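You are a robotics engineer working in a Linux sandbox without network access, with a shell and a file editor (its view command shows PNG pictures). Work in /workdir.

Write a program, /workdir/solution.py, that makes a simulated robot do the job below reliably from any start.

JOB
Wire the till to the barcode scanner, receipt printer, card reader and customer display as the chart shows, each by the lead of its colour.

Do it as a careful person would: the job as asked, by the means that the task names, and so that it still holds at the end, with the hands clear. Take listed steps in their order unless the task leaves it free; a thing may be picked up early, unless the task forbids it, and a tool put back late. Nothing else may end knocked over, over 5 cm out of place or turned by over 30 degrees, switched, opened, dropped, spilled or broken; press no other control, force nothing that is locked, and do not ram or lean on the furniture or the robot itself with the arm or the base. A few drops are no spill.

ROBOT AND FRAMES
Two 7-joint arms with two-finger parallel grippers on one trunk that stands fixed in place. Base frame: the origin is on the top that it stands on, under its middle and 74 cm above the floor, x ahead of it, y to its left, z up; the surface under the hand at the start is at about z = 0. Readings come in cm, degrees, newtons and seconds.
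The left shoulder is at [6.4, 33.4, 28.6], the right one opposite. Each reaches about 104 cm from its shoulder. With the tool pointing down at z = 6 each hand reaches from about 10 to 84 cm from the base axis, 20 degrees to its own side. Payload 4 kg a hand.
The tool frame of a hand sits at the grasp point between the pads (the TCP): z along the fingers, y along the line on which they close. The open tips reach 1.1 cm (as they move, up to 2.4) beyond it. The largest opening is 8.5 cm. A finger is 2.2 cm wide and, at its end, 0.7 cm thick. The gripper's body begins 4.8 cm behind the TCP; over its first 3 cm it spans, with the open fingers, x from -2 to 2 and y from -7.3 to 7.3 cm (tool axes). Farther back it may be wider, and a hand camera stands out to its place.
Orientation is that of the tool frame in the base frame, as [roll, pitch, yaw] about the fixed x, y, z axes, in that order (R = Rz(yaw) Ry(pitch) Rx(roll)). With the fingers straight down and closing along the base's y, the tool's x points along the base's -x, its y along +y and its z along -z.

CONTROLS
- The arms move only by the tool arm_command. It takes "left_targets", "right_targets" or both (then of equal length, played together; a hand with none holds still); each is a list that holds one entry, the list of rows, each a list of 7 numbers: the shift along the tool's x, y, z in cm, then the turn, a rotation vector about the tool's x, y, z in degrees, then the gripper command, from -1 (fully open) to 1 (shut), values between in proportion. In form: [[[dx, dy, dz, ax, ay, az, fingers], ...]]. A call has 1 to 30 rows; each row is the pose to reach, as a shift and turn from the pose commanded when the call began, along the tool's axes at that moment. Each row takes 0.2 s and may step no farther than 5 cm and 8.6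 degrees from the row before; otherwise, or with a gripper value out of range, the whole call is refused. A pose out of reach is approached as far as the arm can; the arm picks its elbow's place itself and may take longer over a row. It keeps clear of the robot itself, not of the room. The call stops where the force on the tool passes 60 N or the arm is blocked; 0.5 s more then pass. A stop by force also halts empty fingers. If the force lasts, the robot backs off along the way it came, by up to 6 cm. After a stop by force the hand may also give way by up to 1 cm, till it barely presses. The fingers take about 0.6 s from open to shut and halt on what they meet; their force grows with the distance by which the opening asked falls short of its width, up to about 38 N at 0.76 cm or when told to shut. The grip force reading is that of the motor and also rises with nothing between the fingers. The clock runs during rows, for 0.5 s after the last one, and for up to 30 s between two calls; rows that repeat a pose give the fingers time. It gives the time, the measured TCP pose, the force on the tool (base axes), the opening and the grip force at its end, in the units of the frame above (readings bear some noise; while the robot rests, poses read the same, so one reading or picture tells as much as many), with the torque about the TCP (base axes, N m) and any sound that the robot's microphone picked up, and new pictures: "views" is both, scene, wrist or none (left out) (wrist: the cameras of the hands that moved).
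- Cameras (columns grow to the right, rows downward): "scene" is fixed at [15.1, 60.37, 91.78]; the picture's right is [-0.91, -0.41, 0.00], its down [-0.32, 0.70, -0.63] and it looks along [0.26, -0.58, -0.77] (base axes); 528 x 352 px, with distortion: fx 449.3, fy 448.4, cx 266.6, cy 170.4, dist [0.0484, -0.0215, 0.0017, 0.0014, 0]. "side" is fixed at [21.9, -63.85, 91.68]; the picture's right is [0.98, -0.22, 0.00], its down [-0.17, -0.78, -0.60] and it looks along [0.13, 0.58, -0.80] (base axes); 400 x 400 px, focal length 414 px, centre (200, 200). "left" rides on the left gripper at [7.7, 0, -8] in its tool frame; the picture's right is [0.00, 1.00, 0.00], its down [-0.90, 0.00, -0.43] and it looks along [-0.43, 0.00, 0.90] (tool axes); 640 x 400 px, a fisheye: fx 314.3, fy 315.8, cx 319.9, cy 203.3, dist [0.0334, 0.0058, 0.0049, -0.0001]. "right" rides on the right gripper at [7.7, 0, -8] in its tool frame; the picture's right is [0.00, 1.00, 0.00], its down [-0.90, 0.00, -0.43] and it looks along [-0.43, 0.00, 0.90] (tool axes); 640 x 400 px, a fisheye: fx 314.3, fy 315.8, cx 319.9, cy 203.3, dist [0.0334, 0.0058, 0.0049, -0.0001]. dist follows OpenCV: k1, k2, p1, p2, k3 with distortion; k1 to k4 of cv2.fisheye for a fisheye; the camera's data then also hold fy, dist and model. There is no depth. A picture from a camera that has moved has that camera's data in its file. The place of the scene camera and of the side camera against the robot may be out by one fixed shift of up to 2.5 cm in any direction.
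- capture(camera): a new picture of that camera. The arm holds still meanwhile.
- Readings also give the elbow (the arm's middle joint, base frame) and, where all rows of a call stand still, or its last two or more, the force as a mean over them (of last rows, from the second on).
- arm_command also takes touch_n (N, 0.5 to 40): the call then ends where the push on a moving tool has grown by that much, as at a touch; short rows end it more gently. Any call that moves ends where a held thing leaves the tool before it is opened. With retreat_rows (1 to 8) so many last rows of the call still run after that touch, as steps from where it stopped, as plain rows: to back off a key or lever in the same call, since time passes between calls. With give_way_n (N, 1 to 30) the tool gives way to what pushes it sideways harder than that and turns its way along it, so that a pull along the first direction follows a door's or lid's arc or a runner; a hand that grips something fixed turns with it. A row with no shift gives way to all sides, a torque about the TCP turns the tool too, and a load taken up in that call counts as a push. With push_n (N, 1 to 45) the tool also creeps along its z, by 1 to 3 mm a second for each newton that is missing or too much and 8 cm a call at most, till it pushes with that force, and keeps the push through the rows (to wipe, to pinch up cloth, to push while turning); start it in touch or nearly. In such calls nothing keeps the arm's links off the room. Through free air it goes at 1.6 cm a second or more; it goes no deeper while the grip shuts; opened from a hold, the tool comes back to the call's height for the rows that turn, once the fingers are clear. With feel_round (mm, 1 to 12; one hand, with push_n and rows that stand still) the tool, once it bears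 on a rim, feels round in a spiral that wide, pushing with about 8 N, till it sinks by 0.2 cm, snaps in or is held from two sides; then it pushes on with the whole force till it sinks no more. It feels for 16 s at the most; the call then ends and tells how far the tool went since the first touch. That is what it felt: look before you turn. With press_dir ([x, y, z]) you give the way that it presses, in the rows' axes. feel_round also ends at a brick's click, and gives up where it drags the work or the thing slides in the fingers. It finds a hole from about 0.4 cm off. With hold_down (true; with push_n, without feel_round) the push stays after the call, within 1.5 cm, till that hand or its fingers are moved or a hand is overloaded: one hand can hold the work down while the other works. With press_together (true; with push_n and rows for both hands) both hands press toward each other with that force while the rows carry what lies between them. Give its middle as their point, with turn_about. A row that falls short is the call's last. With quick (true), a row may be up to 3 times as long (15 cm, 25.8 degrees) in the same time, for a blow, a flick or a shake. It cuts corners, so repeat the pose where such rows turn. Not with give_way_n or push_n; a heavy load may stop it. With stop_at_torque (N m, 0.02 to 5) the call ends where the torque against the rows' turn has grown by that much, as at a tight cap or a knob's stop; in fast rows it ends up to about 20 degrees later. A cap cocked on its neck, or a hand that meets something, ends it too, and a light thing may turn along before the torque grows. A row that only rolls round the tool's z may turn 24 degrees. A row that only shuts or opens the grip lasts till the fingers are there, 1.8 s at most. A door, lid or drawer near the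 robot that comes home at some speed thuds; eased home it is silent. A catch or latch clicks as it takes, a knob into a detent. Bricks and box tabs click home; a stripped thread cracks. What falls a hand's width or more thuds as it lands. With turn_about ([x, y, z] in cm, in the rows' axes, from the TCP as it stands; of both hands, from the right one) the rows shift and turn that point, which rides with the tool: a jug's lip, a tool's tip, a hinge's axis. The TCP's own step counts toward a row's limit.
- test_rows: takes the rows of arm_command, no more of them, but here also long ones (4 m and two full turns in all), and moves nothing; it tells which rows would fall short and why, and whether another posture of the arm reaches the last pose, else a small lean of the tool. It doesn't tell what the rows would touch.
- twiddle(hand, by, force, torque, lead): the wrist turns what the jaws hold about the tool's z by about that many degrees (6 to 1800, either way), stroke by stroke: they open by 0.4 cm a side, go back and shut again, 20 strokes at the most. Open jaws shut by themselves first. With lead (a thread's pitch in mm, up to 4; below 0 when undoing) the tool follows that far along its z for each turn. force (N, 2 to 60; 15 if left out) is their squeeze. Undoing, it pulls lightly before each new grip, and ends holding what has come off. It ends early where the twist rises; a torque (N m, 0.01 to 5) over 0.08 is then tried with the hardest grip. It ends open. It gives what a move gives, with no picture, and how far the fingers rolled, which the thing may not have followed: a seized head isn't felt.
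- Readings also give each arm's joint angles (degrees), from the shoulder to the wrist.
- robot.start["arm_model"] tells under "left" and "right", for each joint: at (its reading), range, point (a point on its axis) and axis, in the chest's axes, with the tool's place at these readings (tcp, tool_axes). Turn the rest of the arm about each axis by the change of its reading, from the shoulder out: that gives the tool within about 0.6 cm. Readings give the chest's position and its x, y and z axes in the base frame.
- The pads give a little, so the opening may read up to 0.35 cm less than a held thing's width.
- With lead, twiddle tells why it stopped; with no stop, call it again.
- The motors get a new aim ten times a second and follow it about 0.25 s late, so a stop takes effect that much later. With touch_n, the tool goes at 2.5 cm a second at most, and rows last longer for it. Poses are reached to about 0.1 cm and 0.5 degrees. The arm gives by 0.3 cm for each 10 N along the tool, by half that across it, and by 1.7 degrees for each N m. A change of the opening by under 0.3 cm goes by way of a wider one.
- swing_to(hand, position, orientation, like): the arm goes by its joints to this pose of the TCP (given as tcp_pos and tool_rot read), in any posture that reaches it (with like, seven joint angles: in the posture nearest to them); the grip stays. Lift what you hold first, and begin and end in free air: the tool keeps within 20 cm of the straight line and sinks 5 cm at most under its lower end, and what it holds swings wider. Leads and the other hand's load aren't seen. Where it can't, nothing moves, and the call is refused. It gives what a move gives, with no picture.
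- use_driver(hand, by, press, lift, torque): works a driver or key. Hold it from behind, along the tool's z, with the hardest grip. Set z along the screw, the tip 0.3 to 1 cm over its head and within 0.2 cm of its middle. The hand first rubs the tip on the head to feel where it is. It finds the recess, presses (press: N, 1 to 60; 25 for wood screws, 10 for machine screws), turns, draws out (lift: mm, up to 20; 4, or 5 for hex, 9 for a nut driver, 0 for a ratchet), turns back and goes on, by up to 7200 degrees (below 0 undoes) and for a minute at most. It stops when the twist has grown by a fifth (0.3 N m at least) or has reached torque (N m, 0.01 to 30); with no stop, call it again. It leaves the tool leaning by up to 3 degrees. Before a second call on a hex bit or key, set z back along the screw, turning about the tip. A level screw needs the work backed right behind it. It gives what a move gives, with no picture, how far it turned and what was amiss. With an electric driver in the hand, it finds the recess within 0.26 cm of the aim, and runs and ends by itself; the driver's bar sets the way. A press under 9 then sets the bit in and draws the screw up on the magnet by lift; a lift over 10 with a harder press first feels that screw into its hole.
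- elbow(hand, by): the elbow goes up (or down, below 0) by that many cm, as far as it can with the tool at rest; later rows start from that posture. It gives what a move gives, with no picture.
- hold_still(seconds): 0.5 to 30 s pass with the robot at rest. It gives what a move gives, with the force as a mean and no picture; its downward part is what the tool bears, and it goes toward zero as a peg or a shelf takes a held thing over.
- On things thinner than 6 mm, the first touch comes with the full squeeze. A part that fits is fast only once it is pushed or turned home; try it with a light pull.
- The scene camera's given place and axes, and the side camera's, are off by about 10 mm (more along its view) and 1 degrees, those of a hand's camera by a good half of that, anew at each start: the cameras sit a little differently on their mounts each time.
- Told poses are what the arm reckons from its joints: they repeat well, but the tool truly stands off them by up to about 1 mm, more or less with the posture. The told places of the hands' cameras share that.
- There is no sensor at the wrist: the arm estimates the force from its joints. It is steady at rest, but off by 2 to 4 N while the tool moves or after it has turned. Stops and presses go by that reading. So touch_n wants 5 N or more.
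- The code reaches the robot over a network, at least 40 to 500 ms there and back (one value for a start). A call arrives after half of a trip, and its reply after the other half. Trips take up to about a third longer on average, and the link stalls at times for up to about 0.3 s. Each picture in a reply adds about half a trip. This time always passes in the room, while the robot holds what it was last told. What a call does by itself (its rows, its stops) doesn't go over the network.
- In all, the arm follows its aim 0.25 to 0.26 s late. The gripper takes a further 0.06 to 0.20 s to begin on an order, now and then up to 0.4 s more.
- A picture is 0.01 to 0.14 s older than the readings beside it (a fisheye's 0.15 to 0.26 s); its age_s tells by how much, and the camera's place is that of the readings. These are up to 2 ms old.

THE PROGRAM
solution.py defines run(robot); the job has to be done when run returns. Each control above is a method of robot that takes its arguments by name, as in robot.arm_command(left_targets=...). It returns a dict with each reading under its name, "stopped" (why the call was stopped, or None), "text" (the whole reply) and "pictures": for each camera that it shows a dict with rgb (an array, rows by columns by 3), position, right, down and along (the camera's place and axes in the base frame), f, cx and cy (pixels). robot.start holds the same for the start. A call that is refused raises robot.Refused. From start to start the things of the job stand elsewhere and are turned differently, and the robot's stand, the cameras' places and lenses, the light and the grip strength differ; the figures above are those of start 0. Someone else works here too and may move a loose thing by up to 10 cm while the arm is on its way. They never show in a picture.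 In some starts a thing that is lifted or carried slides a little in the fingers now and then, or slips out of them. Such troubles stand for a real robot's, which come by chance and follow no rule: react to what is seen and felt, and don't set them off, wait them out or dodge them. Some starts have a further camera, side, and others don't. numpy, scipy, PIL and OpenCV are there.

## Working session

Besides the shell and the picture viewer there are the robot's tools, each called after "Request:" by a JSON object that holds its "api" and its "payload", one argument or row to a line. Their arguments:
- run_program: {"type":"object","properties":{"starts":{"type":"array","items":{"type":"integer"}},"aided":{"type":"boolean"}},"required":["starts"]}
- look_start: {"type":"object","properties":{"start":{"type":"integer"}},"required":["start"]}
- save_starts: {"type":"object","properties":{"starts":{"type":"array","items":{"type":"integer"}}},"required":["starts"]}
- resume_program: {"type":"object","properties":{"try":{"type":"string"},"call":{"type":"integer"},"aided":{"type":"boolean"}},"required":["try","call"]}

Start 0 reads:
time: 0.0
left_tcp_pos: [37.04, 6.64, 38.96]
left_tool_rot: [180.0, 0.0, 180.0]
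left_contact_force: [0.0, 0.0, 0.0]
left_moment: [0.0, 0.0, 0.0]
left_width: 8.53
left_finger_force: 0.1
left_joint angles: [40.7, 12.8, 0.8, 76.7, -0.2, 90.5, 140.0]
left_elbow: [13.4, 27.3, 69.6]
right_tcp_pos: [53.35, -44.54, 28.76]
right_tool_rot: [180.0, 0.1, 180.0]
right_contact_force: [0.0, 0.0, 0.0]
right_moment: [0.0, 0.0, 0.0]
right_width: 8.53
right_finger_force: 0.0
right_joint angles: [18.0, 31.7, 54.7, 78.6, -25.7, 82.5, -144.1]
right_elbow: [27.73, -26.8, 64.1]
chest position: [0.02, -0.02, 28.59]
chest axes: [[1.0, -0.0004, 0.0], [0.0004, 1.0, 0.0], [0.0, 0.0, 1.0]]
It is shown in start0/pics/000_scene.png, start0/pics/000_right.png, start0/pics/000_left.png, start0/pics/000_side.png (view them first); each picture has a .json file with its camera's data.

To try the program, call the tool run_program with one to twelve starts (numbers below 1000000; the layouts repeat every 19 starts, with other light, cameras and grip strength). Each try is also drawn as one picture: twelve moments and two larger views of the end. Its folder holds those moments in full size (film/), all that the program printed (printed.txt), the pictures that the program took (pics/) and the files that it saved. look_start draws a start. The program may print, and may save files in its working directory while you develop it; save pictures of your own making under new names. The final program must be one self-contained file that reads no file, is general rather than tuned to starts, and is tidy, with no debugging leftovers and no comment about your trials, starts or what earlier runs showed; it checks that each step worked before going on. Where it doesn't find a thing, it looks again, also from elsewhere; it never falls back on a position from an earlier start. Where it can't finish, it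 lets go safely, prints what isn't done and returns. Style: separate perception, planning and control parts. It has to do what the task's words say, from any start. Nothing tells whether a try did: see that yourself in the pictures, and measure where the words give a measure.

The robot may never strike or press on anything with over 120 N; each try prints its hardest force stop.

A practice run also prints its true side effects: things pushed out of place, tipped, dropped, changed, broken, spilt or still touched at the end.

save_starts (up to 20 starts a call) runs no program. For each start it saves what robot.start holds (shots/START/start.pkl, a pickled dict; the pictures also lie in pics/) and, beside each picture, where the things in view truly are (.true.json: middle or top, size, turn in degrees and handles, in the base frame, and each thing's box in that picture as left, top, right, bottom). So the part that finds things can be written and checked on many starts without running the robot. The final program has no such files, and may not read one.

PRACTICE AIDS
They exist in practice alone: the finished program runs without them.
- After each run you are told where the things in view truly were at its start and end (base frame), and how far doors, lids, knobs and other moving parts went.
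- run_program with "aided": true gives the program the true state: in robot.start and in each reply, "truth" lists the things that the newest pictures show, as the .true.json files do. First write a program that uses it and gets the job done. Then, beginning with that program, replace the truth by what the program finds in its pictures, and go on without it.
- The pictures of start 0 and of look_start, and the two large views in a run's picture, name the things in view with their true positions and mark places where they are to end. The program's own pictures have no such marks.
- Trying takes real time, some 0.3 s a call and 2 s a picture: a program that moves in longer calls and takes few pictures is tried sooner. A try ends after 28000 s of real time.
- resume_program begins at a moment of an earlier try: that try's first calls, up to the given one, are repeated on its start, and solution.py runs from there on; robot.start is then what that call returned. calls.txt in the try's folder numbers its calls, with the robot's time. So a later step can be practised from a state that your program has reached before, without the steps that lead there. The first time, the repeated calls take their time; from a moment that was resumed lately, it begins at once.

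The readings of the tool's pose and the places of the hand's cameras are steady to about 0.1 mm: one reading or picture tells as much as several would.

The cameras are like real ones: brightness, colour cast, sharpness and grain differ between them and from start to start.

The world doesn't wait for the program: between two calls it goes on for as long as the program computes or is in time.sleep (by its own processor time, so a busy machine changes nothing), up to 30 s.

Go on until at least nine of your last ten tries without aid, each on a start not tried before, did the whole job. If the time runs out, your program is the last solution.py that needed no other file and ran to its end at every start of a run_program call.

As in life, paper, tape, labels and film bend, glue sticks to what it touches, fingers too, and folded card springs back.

```bash
cd /workdir; ls -laR . | head -50; for f in start0/pics/*.json; do echo $f; cat $f; echo; done; nproc; free -g; python3 -c "import cv2, numpy, scipy; print(cv2.__version__, numpy.__version__, scipy.__version__)"
```

```text
.:
total 16
drwxr-xr-x  4 agent agent 4096 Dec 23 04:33 .
drwxr-xr-x 22 root  root  4096 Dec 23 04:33 ..
drwxr-xr-x  2 agent agent 4096 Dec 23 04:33 pics
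drwxr-xr-x  3 agent agent 4096 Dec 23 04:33 start0

./pics:
total 8
drwxr-xr-x 2 agent agent 4096 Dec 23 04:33 .
drwxr-xr-x 4 agent agent 4096 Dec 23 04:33 ..

./start0:
total 12
drwxr-xr-x 3 agent agent 4096 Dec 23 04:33 .
drwxr-xr-x 4 agent agent 4096 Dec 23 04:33 ..
drwxr-xr-x 2 agent agent 4096 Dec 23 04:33 pics

./start0/pics:
total 1244
drwxr-xr-x 2 agent agent   4096 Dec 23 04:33 .
drwxr-xr-x 3 agent agent   4096 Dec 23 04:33 ..
-rw-r--r-- 1 agent agent    267 Jan  1  1970 000_left.json
-rw-r--r-- 1 agent agent 396425 Jan  1  1970 000_left.png
-rw-r--r-- 1 agent agent    266 Jan  1  1970 000_right.json
-rw-r--r-- 1 agent agent 282921 Jan  1  1970 000_right.png
-rw-r--r-- 1 agent agent    273 Jan  1  1970 000_scene.json
-rw-r--r-- 1 agent agent 291634 Jan  1  1970 000_scene.png
-rw-r--r-- 1 agent agent    194 Jan  1  1970 000_side.json
-rw-r--r-- 1 agent agent 270092 Jan  1  1970 000_side.png
start0/pics/000_left.json
{"position": [29.27, 6.56, 46.98], "right": [0.0007, 1.0, 0.0009], "down": [0.9026, -0.0011, 0.4305], "along": [0.4305, 0.0005, -0.9026], "f": 314.3, "cx": 319.9, "cy": 203.3, "fy": 315.8, "dist": [0.0334, 0.0058, 0.0049, -0.0001], "model": "fisheye", "age_s": 0.245}
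start0/pics/000_right.json
{"position": [45.65, -44.46, 36.67], "right": [0.0, 1.0, 0.0004], "down": [0.9019, -0.0002, 0.4319], "along": [0.4319, 0.0003, -0.9019], "f": 314.3, "cx": 319.9, "cy": 203.3, "fy": 315.8, "dist": [0.0334, 0.0058, 0.0049, -0.0001], "model": "fisheye", "age_s": 0.208}
start0/pics/000_scene.json
{"position": [15.1, 60.37, 91.78], "right": [-0.9106, -0.4133, 0.0], "down": [-0.3195, 0.7038, -0.6345], "along": [0.2622, -0.5778, -0.7729], "f": 449.3, "cx": 266.6, "cy": 170.4, "fy": 448.4, "dist": [0.0484, -0.0215, 0.0017, 0.0014, 0], "model": "radial", "age_s": 0.032}
start0/pics/000_side.json
{"position": [21.9, -63.85, 91.68], "right": [0.9764, -0.216, 0.0], "down": [-0.1735, -0.7844, -0.5955], "along": [0.1286, 0.5814, -0.8034], "f": 414.1, "cx": 200.0, "cy": 200.0, "age_s": 0.038}
2
               total        used        free      shared  buff/cache   available
Mem:               3           0           3           0           0           3
Swap:              0           0           0
4.12.0 2.3.5 1.16.1
```

View /workdir/start0/pics/000_scene.png

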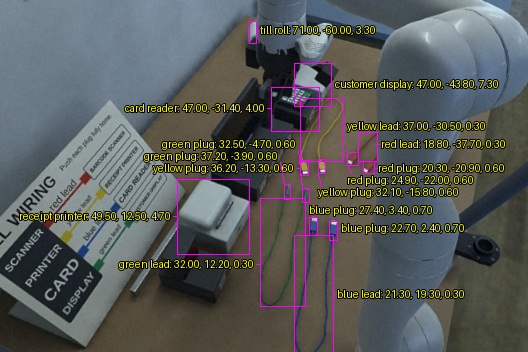

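View /workdir/start0/pics/000_right.png

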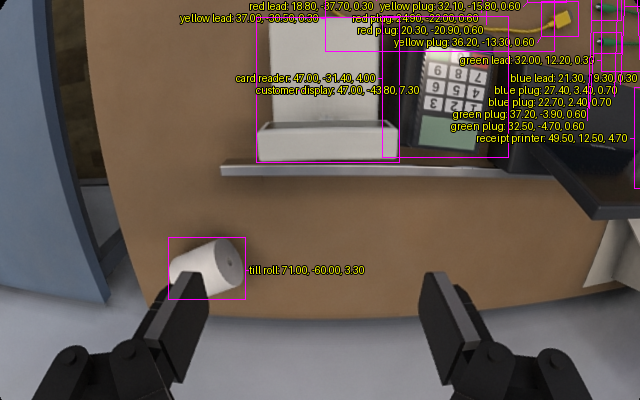

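View /workdir/start0/pics/000_left.png

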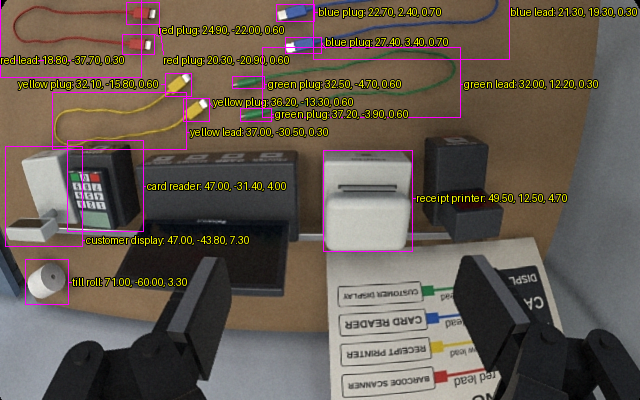

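View /workdir/start0/pics/000_side.png

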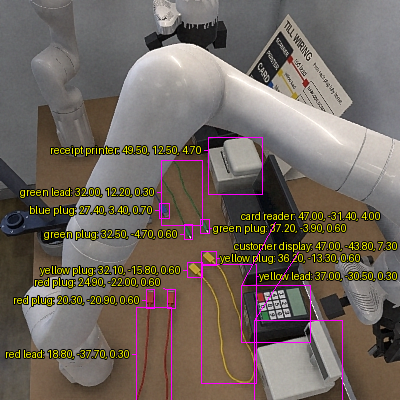

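Request:
{"api": "save_starts", "payload": {
  "starts": [0,1,2,3,4,5,6,7,8,9,10,11,12,13,14,15,16,17,18]
}}

```text
shots/0: start.pkl, pics/000_scene.true.json, pics/000_right.true.json, pics/000_left.true.json, pics/000_side.true.json
shots/1: start.pkl, pics/000_scene.true.json, pics/000_right.true.json, pics/000_left.true.json, pics/000_side.true.json
shots/2: start.pkl, pics/000_scene.true.json, pics/000_right.true.json, pics/000_left.true.json, pics/000_side.true.json
shots/3: start.pkl, pics/000_scene.true.json, pics/000_right.true.json, pics/000_left.true.json, pics/000_side.true.json
shots/4: start.pkl, pics/000_scene.true.json, pics/000_right.true.json, pics/000_left.true.json, pics/000_side.true.json
shots/5: start.pkl, pics/000_scene.true.json, pics/000_right.true.json, pics/000_left.true.json, pics/000_side.true.json
shots/6: start.pkl, pics/000_scene.true.json, pics/000_right.true.json, pics/000_left.true.json, pics/000_side.true.json
shots/7: start.pkl, pics/000_scene.true.json, pics/000_right.true.json, pics/000_left.true.json, pics/000_side.true.json
shots/8: start.pkl, pics/000_scene.true.json, pics/000_right.true.json, pics/000_left.true.json, pics/000_side.true.json
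shots/9: start.pkl, pics/000_scene.true.json, pics/000_right.true.json, pics/000_left.true.json, pics/000_side.true.json
shots/10: start.pkl, pics/000_scene.true.json, pics/000_right.true.json, pics/000_left.true.json, pics/000_side.true.json
shots/11: start.pkl, pics/000_scene.true.json, pics/000_right.true.json, pics/000_left.true.json, pics/000_side.true.json
shots/12: start.pkl, pics/000_scene.true.json, pics/000_right.true.json, pics/000_left.true.json, pics/000_side.true.json
shots/13: start.pkl, pics/000_scene.true.json, pics/000_right.true.json, pics/000_left.true.json, pics/000_side.true.json
shots/14: start.pkl, pics/000_scene.true.json, pics/000_right.true.json, pics/000_left.true.json, pics/000_side.true.json
shots/15: start.pkl, pics/000_scene.true.json, pics/000_right.true.json, pics/000_left.true.json, pics/000_side.true.json
shots/16: start.pkl, pics/000_scene.true.json, pics/000_right.true.json, pics/000_left.true.json, pics/000_side.true.json
shots/17: start.pkl, pics/000_scene.true.json, pics/000_right.true.json, pics/000_left.true.json, pics/000_side.true.json
shots/18: start.pkl, pics/000_scene.true.json, pics/000_right.true.json, pics/000_left.true.json, pics/000_side.true.json
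```

```bash
cd /workdir; ls -R shots/0; cat shots/0/pics/000_left.true.json; echo; cat shots/0/pics/000_scene.true.json; python3 -c "
import pickle
d=pickle.load(open('shots/0/start.pkl','rb'))
for k,v in d.items():
    if k=='pictures':
        for c,p in v.items(): print(c,{a:(b if a!='rgb' else b.shape) for a,b in p.items()})
    else: print(k,':',v)
"; pip list 2>/dev/null
```

```text
shots/0:
pics
start.pkl

shots/0/pics:
000_left.json
000_left.png
000_left.true.json
000_right.json
000_right.png
000_right.true.json
000_scene.json
000_scene.png
000_scene.true.json
000_side.json
000_side.png
000_side.true.json
{"time_s": 0.0, "things": [{"name": "red lead", "centre": [18.8, -37.7, 0.3], "corners": [[17.5, -50.4, 0.2], [24.4, -24.1, 0.5], [19.8, -23.0, 0.5], [14.7, -50.0, 0.2]], "top_z": 0.6, "box": [0, -28, 141, 77]}, {"name": "red plug", "centre": [24.9, -22.0, 0.6], "size": [1.7, 1.1, 4.7], "yaw": -13.0, "tilt": 90, "foot_top_z": [0.0, 1.1], "box": [122, 34, 154, 54]}, {"name": "red plug", "centre": [20.3, -20.9, 0.6], "size": [1.7, 1.1, 4.7], "yaw": -13.0, "tilt": 90, "foot_top_z": [0.0, 1.1], "box": [126, 2, 159, 24]}, {"name": "yellow lead", "centre": [37.0, -30.5, 0.3], "corners": [[34.9, -42.4, 0.2], [38.8, -43.0, 0.2], [37.3, -15.2, 0.5], [33.2, -17.6, 0.5]], "top_z": 0.6, "box": [52, 92, 186, 149]}, {"name": "yellow plug", "centre": [36.2, -13.3, 0.6], "size": [1.7, 1.1, 4.7], "yaw": 31.0, "tilt": 90, "foot_top_z": [0.0, 1.1], "box": [183, 98, 209, 121]}, {"name": "yellow plug", "centre": [32.1, -15.8, 0.6], "size": [1.7, 1.1, 4.7], "yaw": 31.0, "tilt": 90, "foot_top_z": [0.0, 1.1], "box": [165, 73, 191, 96]}, {"name": "blue lead", "centre": [21.3, 19.3, 0.3], "corners": [[22.2, 4.6, 0.7], [26.9, 5.7, 0.7], [20.0, 32.0, 0.2], [17.5, 31.9, 0.2]], "top_z": 0.7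, "box": [313, -33, 509, 59]}, {"name": "blue plug", "centre": [27.4, 3.4, 0.7], "size": [1.6, 1.4, 5.1], "yaw": -167.0, "tilt": 90, "foot_top_z": [0.0, 1.4], "box": [285, 37, 321, 53]}, {"name": "blue plug", "centre": [22.7, 2.4, 0.7], "size": [1.6, 1.4, 5.1], "yaw": -167.0, "tilt": 90, "foot_top_z": [0.0, 1.4], "box": [276, 4, 314, 21]}, {"name": "green lead", "centre": [32.0, 12.2, 0.3], "corners": [[32.1, -2.5, 0.6], [36.8, -1.7, 0.6], [30.7, 25.7, 0.2], [28.6, 25.2, 0.2]], "top_z": 0.6, "box": [262, 47, 460, 117]}, {"name": "green plug", "centre": [37.2, -3.9, 0.6], "size": [1.2, 1.2, 4.8], "yaw": -170.0, "tilt": 90, "foot_top_z": [0.0, 1.2], "box": [240, 108, 271, 121]}, {"name": "green plug", "centre": [32.5, -4.7, 0.6], "size": [1.2, 1.2, 4.8], "yaw": -170.0, "tilt": 90, "foot_top_z": [0.0, 1.2], "box": [232, 76, 264, 88]}, {"name": "customer display", "centre": [47.0, -43.8, 7.3], "size": [10.5, 13.0, 14.5], "yaw": -89.0, "tilt": 0, "foot_top_z": [0.0, 14.5], "box": [5, 146, 82, 246]}, {"name": "card reader", "centre": [47.0, -31.4, 4.0], "size": [9.5, 13.0, 8.0], "yaw": -93.0, "tilt": 0, "foot_top_z": [0.0, 8.0], "box": [67, 140, 143, 231]}, {"name": "till roll", "centre": [71.0, -60.0, 3.3], "size": [8.0, 6.6, 6.6], "yaw": -65.0, "tilt": 0, "foot_top_z": [0.0, 6.6], "box": [25, 259, 68, 304]}, {"name": "receipt printer", "centre": [49.5, 12.5, 4.7], "size": [12.5, 13.0, 9.4], "yaw": -90.0, "tilt": 0, "foot_top_z": [0.0, 9.4], "box": [323, 150, 412, 251]}]}
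{"time_s": 0.0, "things": [{"name": "red lead", "centre": [18.8, -37.7, 0.3], "corners": [[17.5, -50.4, 0.2], [24.4, -24.1, 0.5], [19.8, -23.0, 0.5], [14.7, -50.0, 0.2]], "top_z": 0.6, "box": [358, 132, 377, 161]}, {"name": "red plug", "centre": [24.9, -22.0, 0.6], "size": [1.7, 1.1, 4.7], "yaw": -13.0, "tilt": 90, "foot_top_z": [0.0, 1.1], "box": [347, 152, 358, 165]}, {"name": "red plug", "centre": [20.3, -20.9, 0.6], "size": [1.7, 1.1, 4.7], "yaw": -13.0, "tilt": 90, "foot_top_z": [0.0, 1.1], "box": [363, 161, 374, 173]}, {"name": "yellow lead", "centre": [37.0, -30.5, 0.3], "corners": [[34.9, -42.4, 0.2], [38.8, -43.0, 0.2], [37.3, -15.2, 0.5], [33.2, -17.6, 0.5]], "top_z": 0.6, "box": [300, 98, 343, 161]}, {"name": "yellow plug", "centre": [36.2, -13.3, 0.6], "size": [1.7, 1.1, 4.7], "yaw": 31.0, "tilt": 90, "foot_top_z": [0.0, 1.1], "box": [300, 160, 308, 175]}, {"name": "yellow plug", "centre": [32.1, -15.8, 0.6], "size": [1.7, 1.1, 4.7], "yaw": 31.0, "tilt": 90, "foot_top_z": [0.0, 1.1], "box": [318, 159, 325, 173]}, {"name": "blue lead", "centre": [21.3, 19.3, 0.3], "corners": [[22.2, 4.6, 0.7], [26.9, 5.7, 0.7], [20.0, 32.0, 0.2], [17.5, 31.9, 0.2]], "top_z": 0.7, "box": [294, 235, 333, 353]}, {"name": "blue plug", "centre": [27.4, 3.4, 0.7], "size": [1.6, 1.4, 5.1], "yaw": -167.0, "tilt": 90, "foot_top_z": [0.0, 1.4], "box": [309, 217, 317, 235]}, {"name": "blue plug", "centre": [22.7, 2.4, 0.7], "size": [1.6, 1.4, 5.1], "yaw": -167.0, "tilt": 90, "foot_top_z": [0.0, 1.4], "box": [329, 221, 337, 240]}, {"name": "green lead", "centre": [32.0, 12.2, 0.3], "corners": [[32.1, -2.5, 0.6], [36.8, -1.7, 0.6], [30.7, 25.7, 0.2], [28.6, 25.2, 0.2]], "top_z": 0.6, "box": [260, 198, 305, 306]}, {"name": "green plug", "centre": [37.2, -3.9, 0.6], "size": [1.2, 1.2, 4.8],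 "yaw": -170.0, "tilt": 90, "foot_top_z": [0.0, 1.2], "box": [284, 184, 290, 199]}, {"name": "green plug", "centre": [32.5, -4.7, 0.6], "size": [1.2, 1.2, 4.8], "yaw": -170.0, "tilt": 90, "foot_top_z": [0.0, 1.2], "box": [302, 188, 309, 202]}, {"name": "customer display", "centre": [47.0, -43.8, 7.3], "size": [10.5, 13.0, 14.5], "yaw": -89.0, "tilt": 0, "foot_top_z": [0.0, 14.5], "box": [294, 63, 331, 106]}, {"name": "card reader", "centre": [47.0, -31.4, 4.0], "size": [9.5, 13.0, 8.0], "yaw": -93.0, "tilt": 0, "foot_top_z": [0.0, 8.0], "box": [271, 87, 319, 131]}, {"name": "till roll", "centre": [71.0, -60.0, 3.3], "size": [8.0, 6.6, 6.6], "yaw": -65.0, "tilt": 0, "foot_top_z": [0.0, 6.6], "box": [249, 21, 256, 43]}, {"name": "receipt printer", "centre": [49.5, 12.5, 4.7], "size": [12.5, 13.0, 9.4], "yaw": -90.0, "tilt": 0, "foot_top_z": [0.0, 9.4], "box": [177, 179, 249, 254]}]}stopped : None
text : time: 0.0
left_tcp_pos: [37.04, 6.64, 38.96]
left_tool_rot: [180.0, 0.0, 180.0]
left_contact_force: [0.0, 0.0, 0.0]
left_moment: [0.0, 0.0, 0.0]
left_width: 8.53
left_finger_force: 0.1
left_joint angles: [40.7, 12.8, 0.8, 76.7, -0.2, 90.5, 140.0]
left_elbow: [13.4, 27.3, 69.6]
right_tcp_pos: [53.35, -44.54, 28.76]
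right_tool_rot: [180.0, 0.1, 180.0]
right_contact_force: [0.0, 0.0, 0.0]
right_moment: [0.0, 0.0, 0.0]
right_width: 8.53
right_finger_force: 0.0
right_joint angles: [18.0, 31.7, 54.7, 78.6, -25.7, 82.5, -144.1]
right_elbow: [27.73, -26.8, 64.1]
chest position: [0.02, -0.02, 28.59]
chest axes: [[1.0, -0.0004, 0.0], [0.0004, 1.0, 0.0], [0.0, 0.0, 1.0]]
time : 0.0
left_tcp_pos : [37.04, 6.64, 38.96]
left_tool_rot : [180.0, 0.0, 180.0]
left_contact_force : [0.0, 0.0, 0.0]
left_moment : [0.0, 0.0, 0.0]
left_width : 8.53
left_finger_force : 0.1
left_joint angles : [40.7, 12.8, 0.8, 76.7, -0.2, 90.5, 140.0]
left_elbow : [13.4, 27.3, 69.6]
right_tcp_pos : [53.35, -44.54, 28.76]
right_tool_rot : [180.0, 0.1, 180.0]
right_contact_force : [0.0, 0.0, 0.0]
right_moment : [0.0, 0.0, 0.0]
right_width : 8.53
right_finger_force : 0.0
right_joint angles : [18.0, 31.7, 54.7, 78.6, -25.7, 82.5, -144.1]
right_elbow : [27.73, -26.8, 64.1]
chest position : [0.02, -0.02, 28.59]
chest axes : [[1.0, -0.0004, 0.0], [0.0004, 1.0, 0.0], [0.0, 0.0, 1.0]]
scene {'position': array([15.1 , 60.37, 91.78]), 'right': array([-0.9106, -0.4133,  0.    ]), 'down': array([-0.3195,  0.7038, -0.6345]), 'along': array([ 0.2622, -0.5778, -0.7729]), 'f': 449.3, 'cx': 266.6, 'cy': 170.4, 'fy': 448.4, 'dist': array([ 0.0484, -0.0215,  0.0017,  0.0014,  0.    ]), 'model': 'radial', 'age_s': 0.032, 'rgb': (352, 528, 3)}
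right {'position': array([ 45.65, -44.46,  36.67]), 'right': array([0.e+00, 1.e+00, 4.e-04]), 'down': array([ 9.019e-01, -2.000e-04,  4.319e-01]), 'along': array([ 4.319e-01,  3.000e-04, -9.019e-01]), 'f': 314.3, 'cx': 319.9, 'cy': 203.3, 'fy': 315.8, 'dist': array([ 0.0334,  0.0058,  0.0049, -0.0001]), 'model': 'fisheye', 'age_s': 0.208, 'rgb': (400, 640, 3)}
left {'position': array([29.27,  6.56, 46.98]), 'right': array([7.e-04, 1.e+00, 9.e-04]), 'down': array([ 0.9026, -0.0011,  0.4305]), 'along': array([ 4.305e-01,  5.000e-04, -9.026e-01]), 'f': 314.3, 'cx': 319.9, 'cy': 203.3, 'fy': 315.8, 'dist': array([ 0.0334,  0.0058,  0.0049, -0.0001]), 'model': 'fisheye', 'age_s': 0.245, 'rgb': (400, 640, 3)}
side {'position': array([ 21.9 , -63.85,  91.68]), 'right': array([ 0.9764, -0.216 ,  0.    ]), 'down': array([-0.1735, -0.7844, -0.5955]), 'along': array([ 0.1286,  0.5814, -0.8034]), 'f': 414.1, 'cx': 200.0, 'cy': 200.0, 'age_s': 0.038, 'rgb': (400, 400, 3)}
arm_model : {'left': {'at': [40.73, 12.76, 0.76, 76.73, -0.17, 90.54, 139.99], 'range': [[-175.0, 175.0], [-126.0, 126.0], [-175.0, 175.0], [2.0, 145.0], [-175.0, 175.0], [-117.0, 117.0], [-175.0, 175.0]], 'point': [[6.0, 33.0, -12.83], [6.35, 33.41, 0.0], [10.29, 30.86, 20.52], [13.4, 27.34, 41.04], [28.96, 13.46, 41.22], [37.06, 6.64, 41.32], [37.05, 6.63, 24.57]], 'axis': [[0.0, 0.0, -1.0], [0.6525, 0.7578, 0.0], [0.1673, -0.1441, 0.9753], [0.6426, 0.7662, 0.0029], [0.7661, -0.6426, 0.009], [0.6427, 0.7662, 0.0], [-0.0002, 0.0002, -1.0]], 'slides': [False, False, False, False, False, False, False], 'tcp': [37.04, 6.63, 10.37], 'tool_axes': [[-1.0, -0.0003, 0.0002], [-0.0003, 1.0, 0.0002], [-0.0002, 0.0002, -1.0]]}, 'right': {'at': [18.01, 31.73, 54.71, 78.62, -25.67, 82.47, -144.15], 'range': [[-175.0, 175.0], [-126.0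, 126.0], [-175.0, 175.0], [2.0, 145.0], [-175.0, 175.0], [-117.0, 117.0], [-175.0, 175.0]], 'point': [[6.0, -33.0, -12.83], [6.17, -33.51, 0.0], [16.88, -30.7, 17.9], [27.71, -26.79, 35.52], [44.78, -38.39, 32.54], [53.31, -44.52, 31.16], [53.34, -44.51, 14.41]], 'axis': [[0.0, 0.0, 1.0], [-0.3092, 0.951, 0.0], [-0.5001, -0.1626, -0.8506], [0.4816, 0.7641, -0.4292], [-0.8042, 0.5799, 0.13], [0.5849, 0.8111, 0.0004], [-0.0011, 0.0004, 1.0]], 'slides': [False, False, False, False, False, False, False], 'tcp': [53.36, -44.51, 0.21], 'tool_axes': [[-1.0, -0.001, -0.0011], [-0.001, 1.0, -0.0004], [0.0011, -0.0004, -1.0]]}}
```

```bash
cd /workdir; python3 -m pip list 2>/dev/null; python3 --version; which gcc g++ cc; cat > mont.py <<'E'
import pickle,cv2,numpy as np,sys
def load(s): return pickle.load(open(f'shots/{s}/start.pkl','rb'))
for cam,sz in (('scene',(528,352)),('left',(528,330)),('right',(528,330))):
    ims=[]
    for s in range(19):
        d=load(s)
        im=cv2.resize(d['pictures'][cam]['rgb'][:,:,::-1].copy(),sz)
        cv2.putText(im,str(s),(5,20),0,0.7,(0,255,255),2)
        ims.append(im)
    ims.append(np.zeros_like(ims[0]))
    for k in range(2):
        sub=ims[k*10:k*10+10]+[np.zeros_like(ims[0])]*2
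        cv2.imwrite(f'/tmp/m_{cam}{k}.png',np.vstack([np.hstack(sub[i*3:i*3+3]) for i in range(4)]))
for s in range(19):
    d=load(s); print(s,list(d['pictures']),d['left_tcp_pos'],d['left_tool_rot'],d['right_tcp_pos'],d['right_tool_rot'],d['chest position'],d['pictures']['scene']['position'],d['pictures']['left']['f'],d['pictures']['left']['rgb'].shape)
E
python3 mont.py
```

```text
Python 3.13.15
0 ['scene', 'right', 'left', 'side'] [37.04, 6.64, 38.96] [180.0, 0.0, 180.0] [53.35, -44.54, 28.76] [180.0, 0.1, 180.0] [0.02, -0.02, 28.59] [15.1  60.37 91.78] 314.3 (400, 640, 3)
1 ['scene', 'right', 'left', 'side'] [44.28, 31.52, 29.26] [-180.0, 0.1, 180.0] [45.28, -8.01, 28.88] [180.0, 0.0, -180.0] [-0.01, -0.0, 28.57] [12.28 84.68 73.01] 314.3 (400, 640, 3)
2 ['scene', 'right', 'left', 'side'] [40.23, 51.65, 37.83] [180.0, 0.0, 180.0] [37.44, 3.34, 28.1] [179.9, 0.0, 180.0] [0.01, -0.02, 28.56] [ 41.75 114.56  42.4 ] 314.3 (400, 640, 3)
3 ['scene', 'right', 'left', 'side'] [44.19, 31.69, 33.05] [-180.0, 0.0, 180.0] [36.95, -6.9, 36.6] [180.0, 0.0, -179.9] [-0.02, 0.0, 28.58] [-25.75 -38.03  74.84] 314.3 (400, 640, 3)
4 ['scene', 'right', 'left', 'side'] [44.96, 9.6, 31.27] [-180.0, 0.0, -180.0] [37.56, -26.54, 34.37] [180.0, 0.1, -180.0] [0.01, -0.01, 28.59] [29.77 64.9  89.24] 314.3 (400, 640, 3)
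5 ['scene', 'right', 'left', 'side'] [46.84, 41.65, 31.85] [180.0, 0.0, 179.9] [45.12, -8.87, 29.61] [180.0, 0.1, -180.0] [0.01, -0.02, 28.59] [  5.31 -72.68  42.02] 314.3 (400, 640, 3)
6 ['scene', 'right', 'left', 'side'] [43.38, 45.26, 35.83] [-180.0, 0.1, -180.0] [37.47, 3.32, 25.95] [-180.0, 0.0, -180.0] [-0.01, -0.02, 28.58] [62.3  96.13 79.51] 314.3 (400, 640, 3)
7 ['scene', 'right', 'left', 'side'] [42.64, 33.75, 31.0] [180.0, 0.1, 180.0] [37.59, -1.82, 36.6] [-180.0, 0.0, 179.9] [-0.01, 0.01, 28.57] [ 24.82 -61.22  73.41] 314.3 (400, 640, 3)
8 ['scene', 'right', 'left', 'side'] [33.95, 16.29, 37.15] [-180.0, 0.0, 180.0] [44.56, -11.42, 33.25] [180.0, 0.0, 179.9] [-0.0, -0.0, 28.59] [-7.57  1.44 77.36] 314.3 (400, 640, 3)
9 ['scene', 'right', 'left', 'side'] [35.72, 11.79, 36.66] [180.0, 0.0, 180.0] [48.69, -24.17, 27.95] [180.0, 0.1, 179.9] [-0.01, -0.0, 28.58] [-7.9  -0.48 77.01] 314.3 (400, 640, 3)
10 ['scene', 'right', 'left', 'side'] [45.5, 35.55, 33.79] [180.0, -0.1, 179.9] [45.38, -7.4, 36.74] [179.9, 0.0, 179.8] [0.0, -0.03, 28.59] [12.43 66.2  93.04] 314.3 (400, 640, 3)
11 ['scene', 'right', 'left', 'side'] [44.51, 44.14, 35.98] [180.0, 0.0, 180.0] [37.36, -4.41, 31.66] [180.0, 0.0, 180.0] [-0.01, 0.02, 28.59] [-11.93 -31.17  90.42] 314.3 (400, 640, 3)
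12 ['scene', 'right', 'left', 'side'] [42.71, 33.68, 31.12] [180.0, 0.1, -179.9] [36.86, -7.59, 34.17] [-180.0, 0.0, 179.9] [-0.0, -0.0, 28.58] [ 16.8  -64.43  66.41] 314.3 (400, 640, 3)
13 ['scene', 'right', 'left', 'side'] [47.32, 46.68, 36.01] [-179.8, 0.3, -179.9] [36.82, -7.82, 36.21] [179.9, 0.0, -179.9] [0.0, 0.01, 28.6] [14.6  81.81 86.44] 314.3 (400, 640, 3)
14 ['scene', 'right', 'left', 'side'] [39.41, 47.04, 33.12] [-180.0, 0.0, -180.0] [37.59, 1.3, 30.98] [180.0, 0.0, 180.0] [0.0, 0.0, 28.59] [ 56.7  100.35  69.28] 314.3 (400, 640, 3)
15 ['scene', 'right', 'left', 'side'] [42.67, 33.65, 35.63] [180.0, 0.1, -180.0] [37.42, -3.87, 30.23] [180.0, 0.0, 179.9] [0.01, 0.01, 28.58] [-9.34  3.05 76.44] 314.3 (400, 640, 3)
16 ['scene', 'right', 'left', 'side'] [44.52, 44.09, 29.12] [180.0, -0.1, 179.9] [45.72, -4.98, 36.49] [179.9, 0.1, -180.0] [-0.01, 0.0, 28.59] [17.6  66.39 94.23] 314.3 (400, 640, 3)
17 ['scene', 'right', 'left', 'side'] [40.05, 36.81, 29.15] [-179.9, 0.1, 180.0] [37.34, -4.47, 37.73] [-180.0, -0.1, 179.9] [0.02, 0.0, 28.6] [ 23.99 -74.93  42.93] 314.3 (400, 640, 3)
18 ['scene', 'right', 'left', 'side'] [47.33, 36.62, 32.9] [180.0, 0.0, -180.0] [37.32, -4.85, 34.29] [-180.0, 0.0, 179.9] [-0.0, 0.01, 28.6] [ 15.53 -71.85  49.45] 314.3 (400, 640, 3)which: no gcc in (/usr/local/sbin:/usr/local/bin:/usr/sbin:/usr/bin:/sbin:/bin)
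which: no g++ in (/usr/local/sbin:/usr/local/bin:/usr/sbin:/usr/bin:/sbin:/bin)
which: no cc in (/usr/local/sbin:/usr/local/bin:/usr/sbin:/usr/bin:/sbin:/bin)
```

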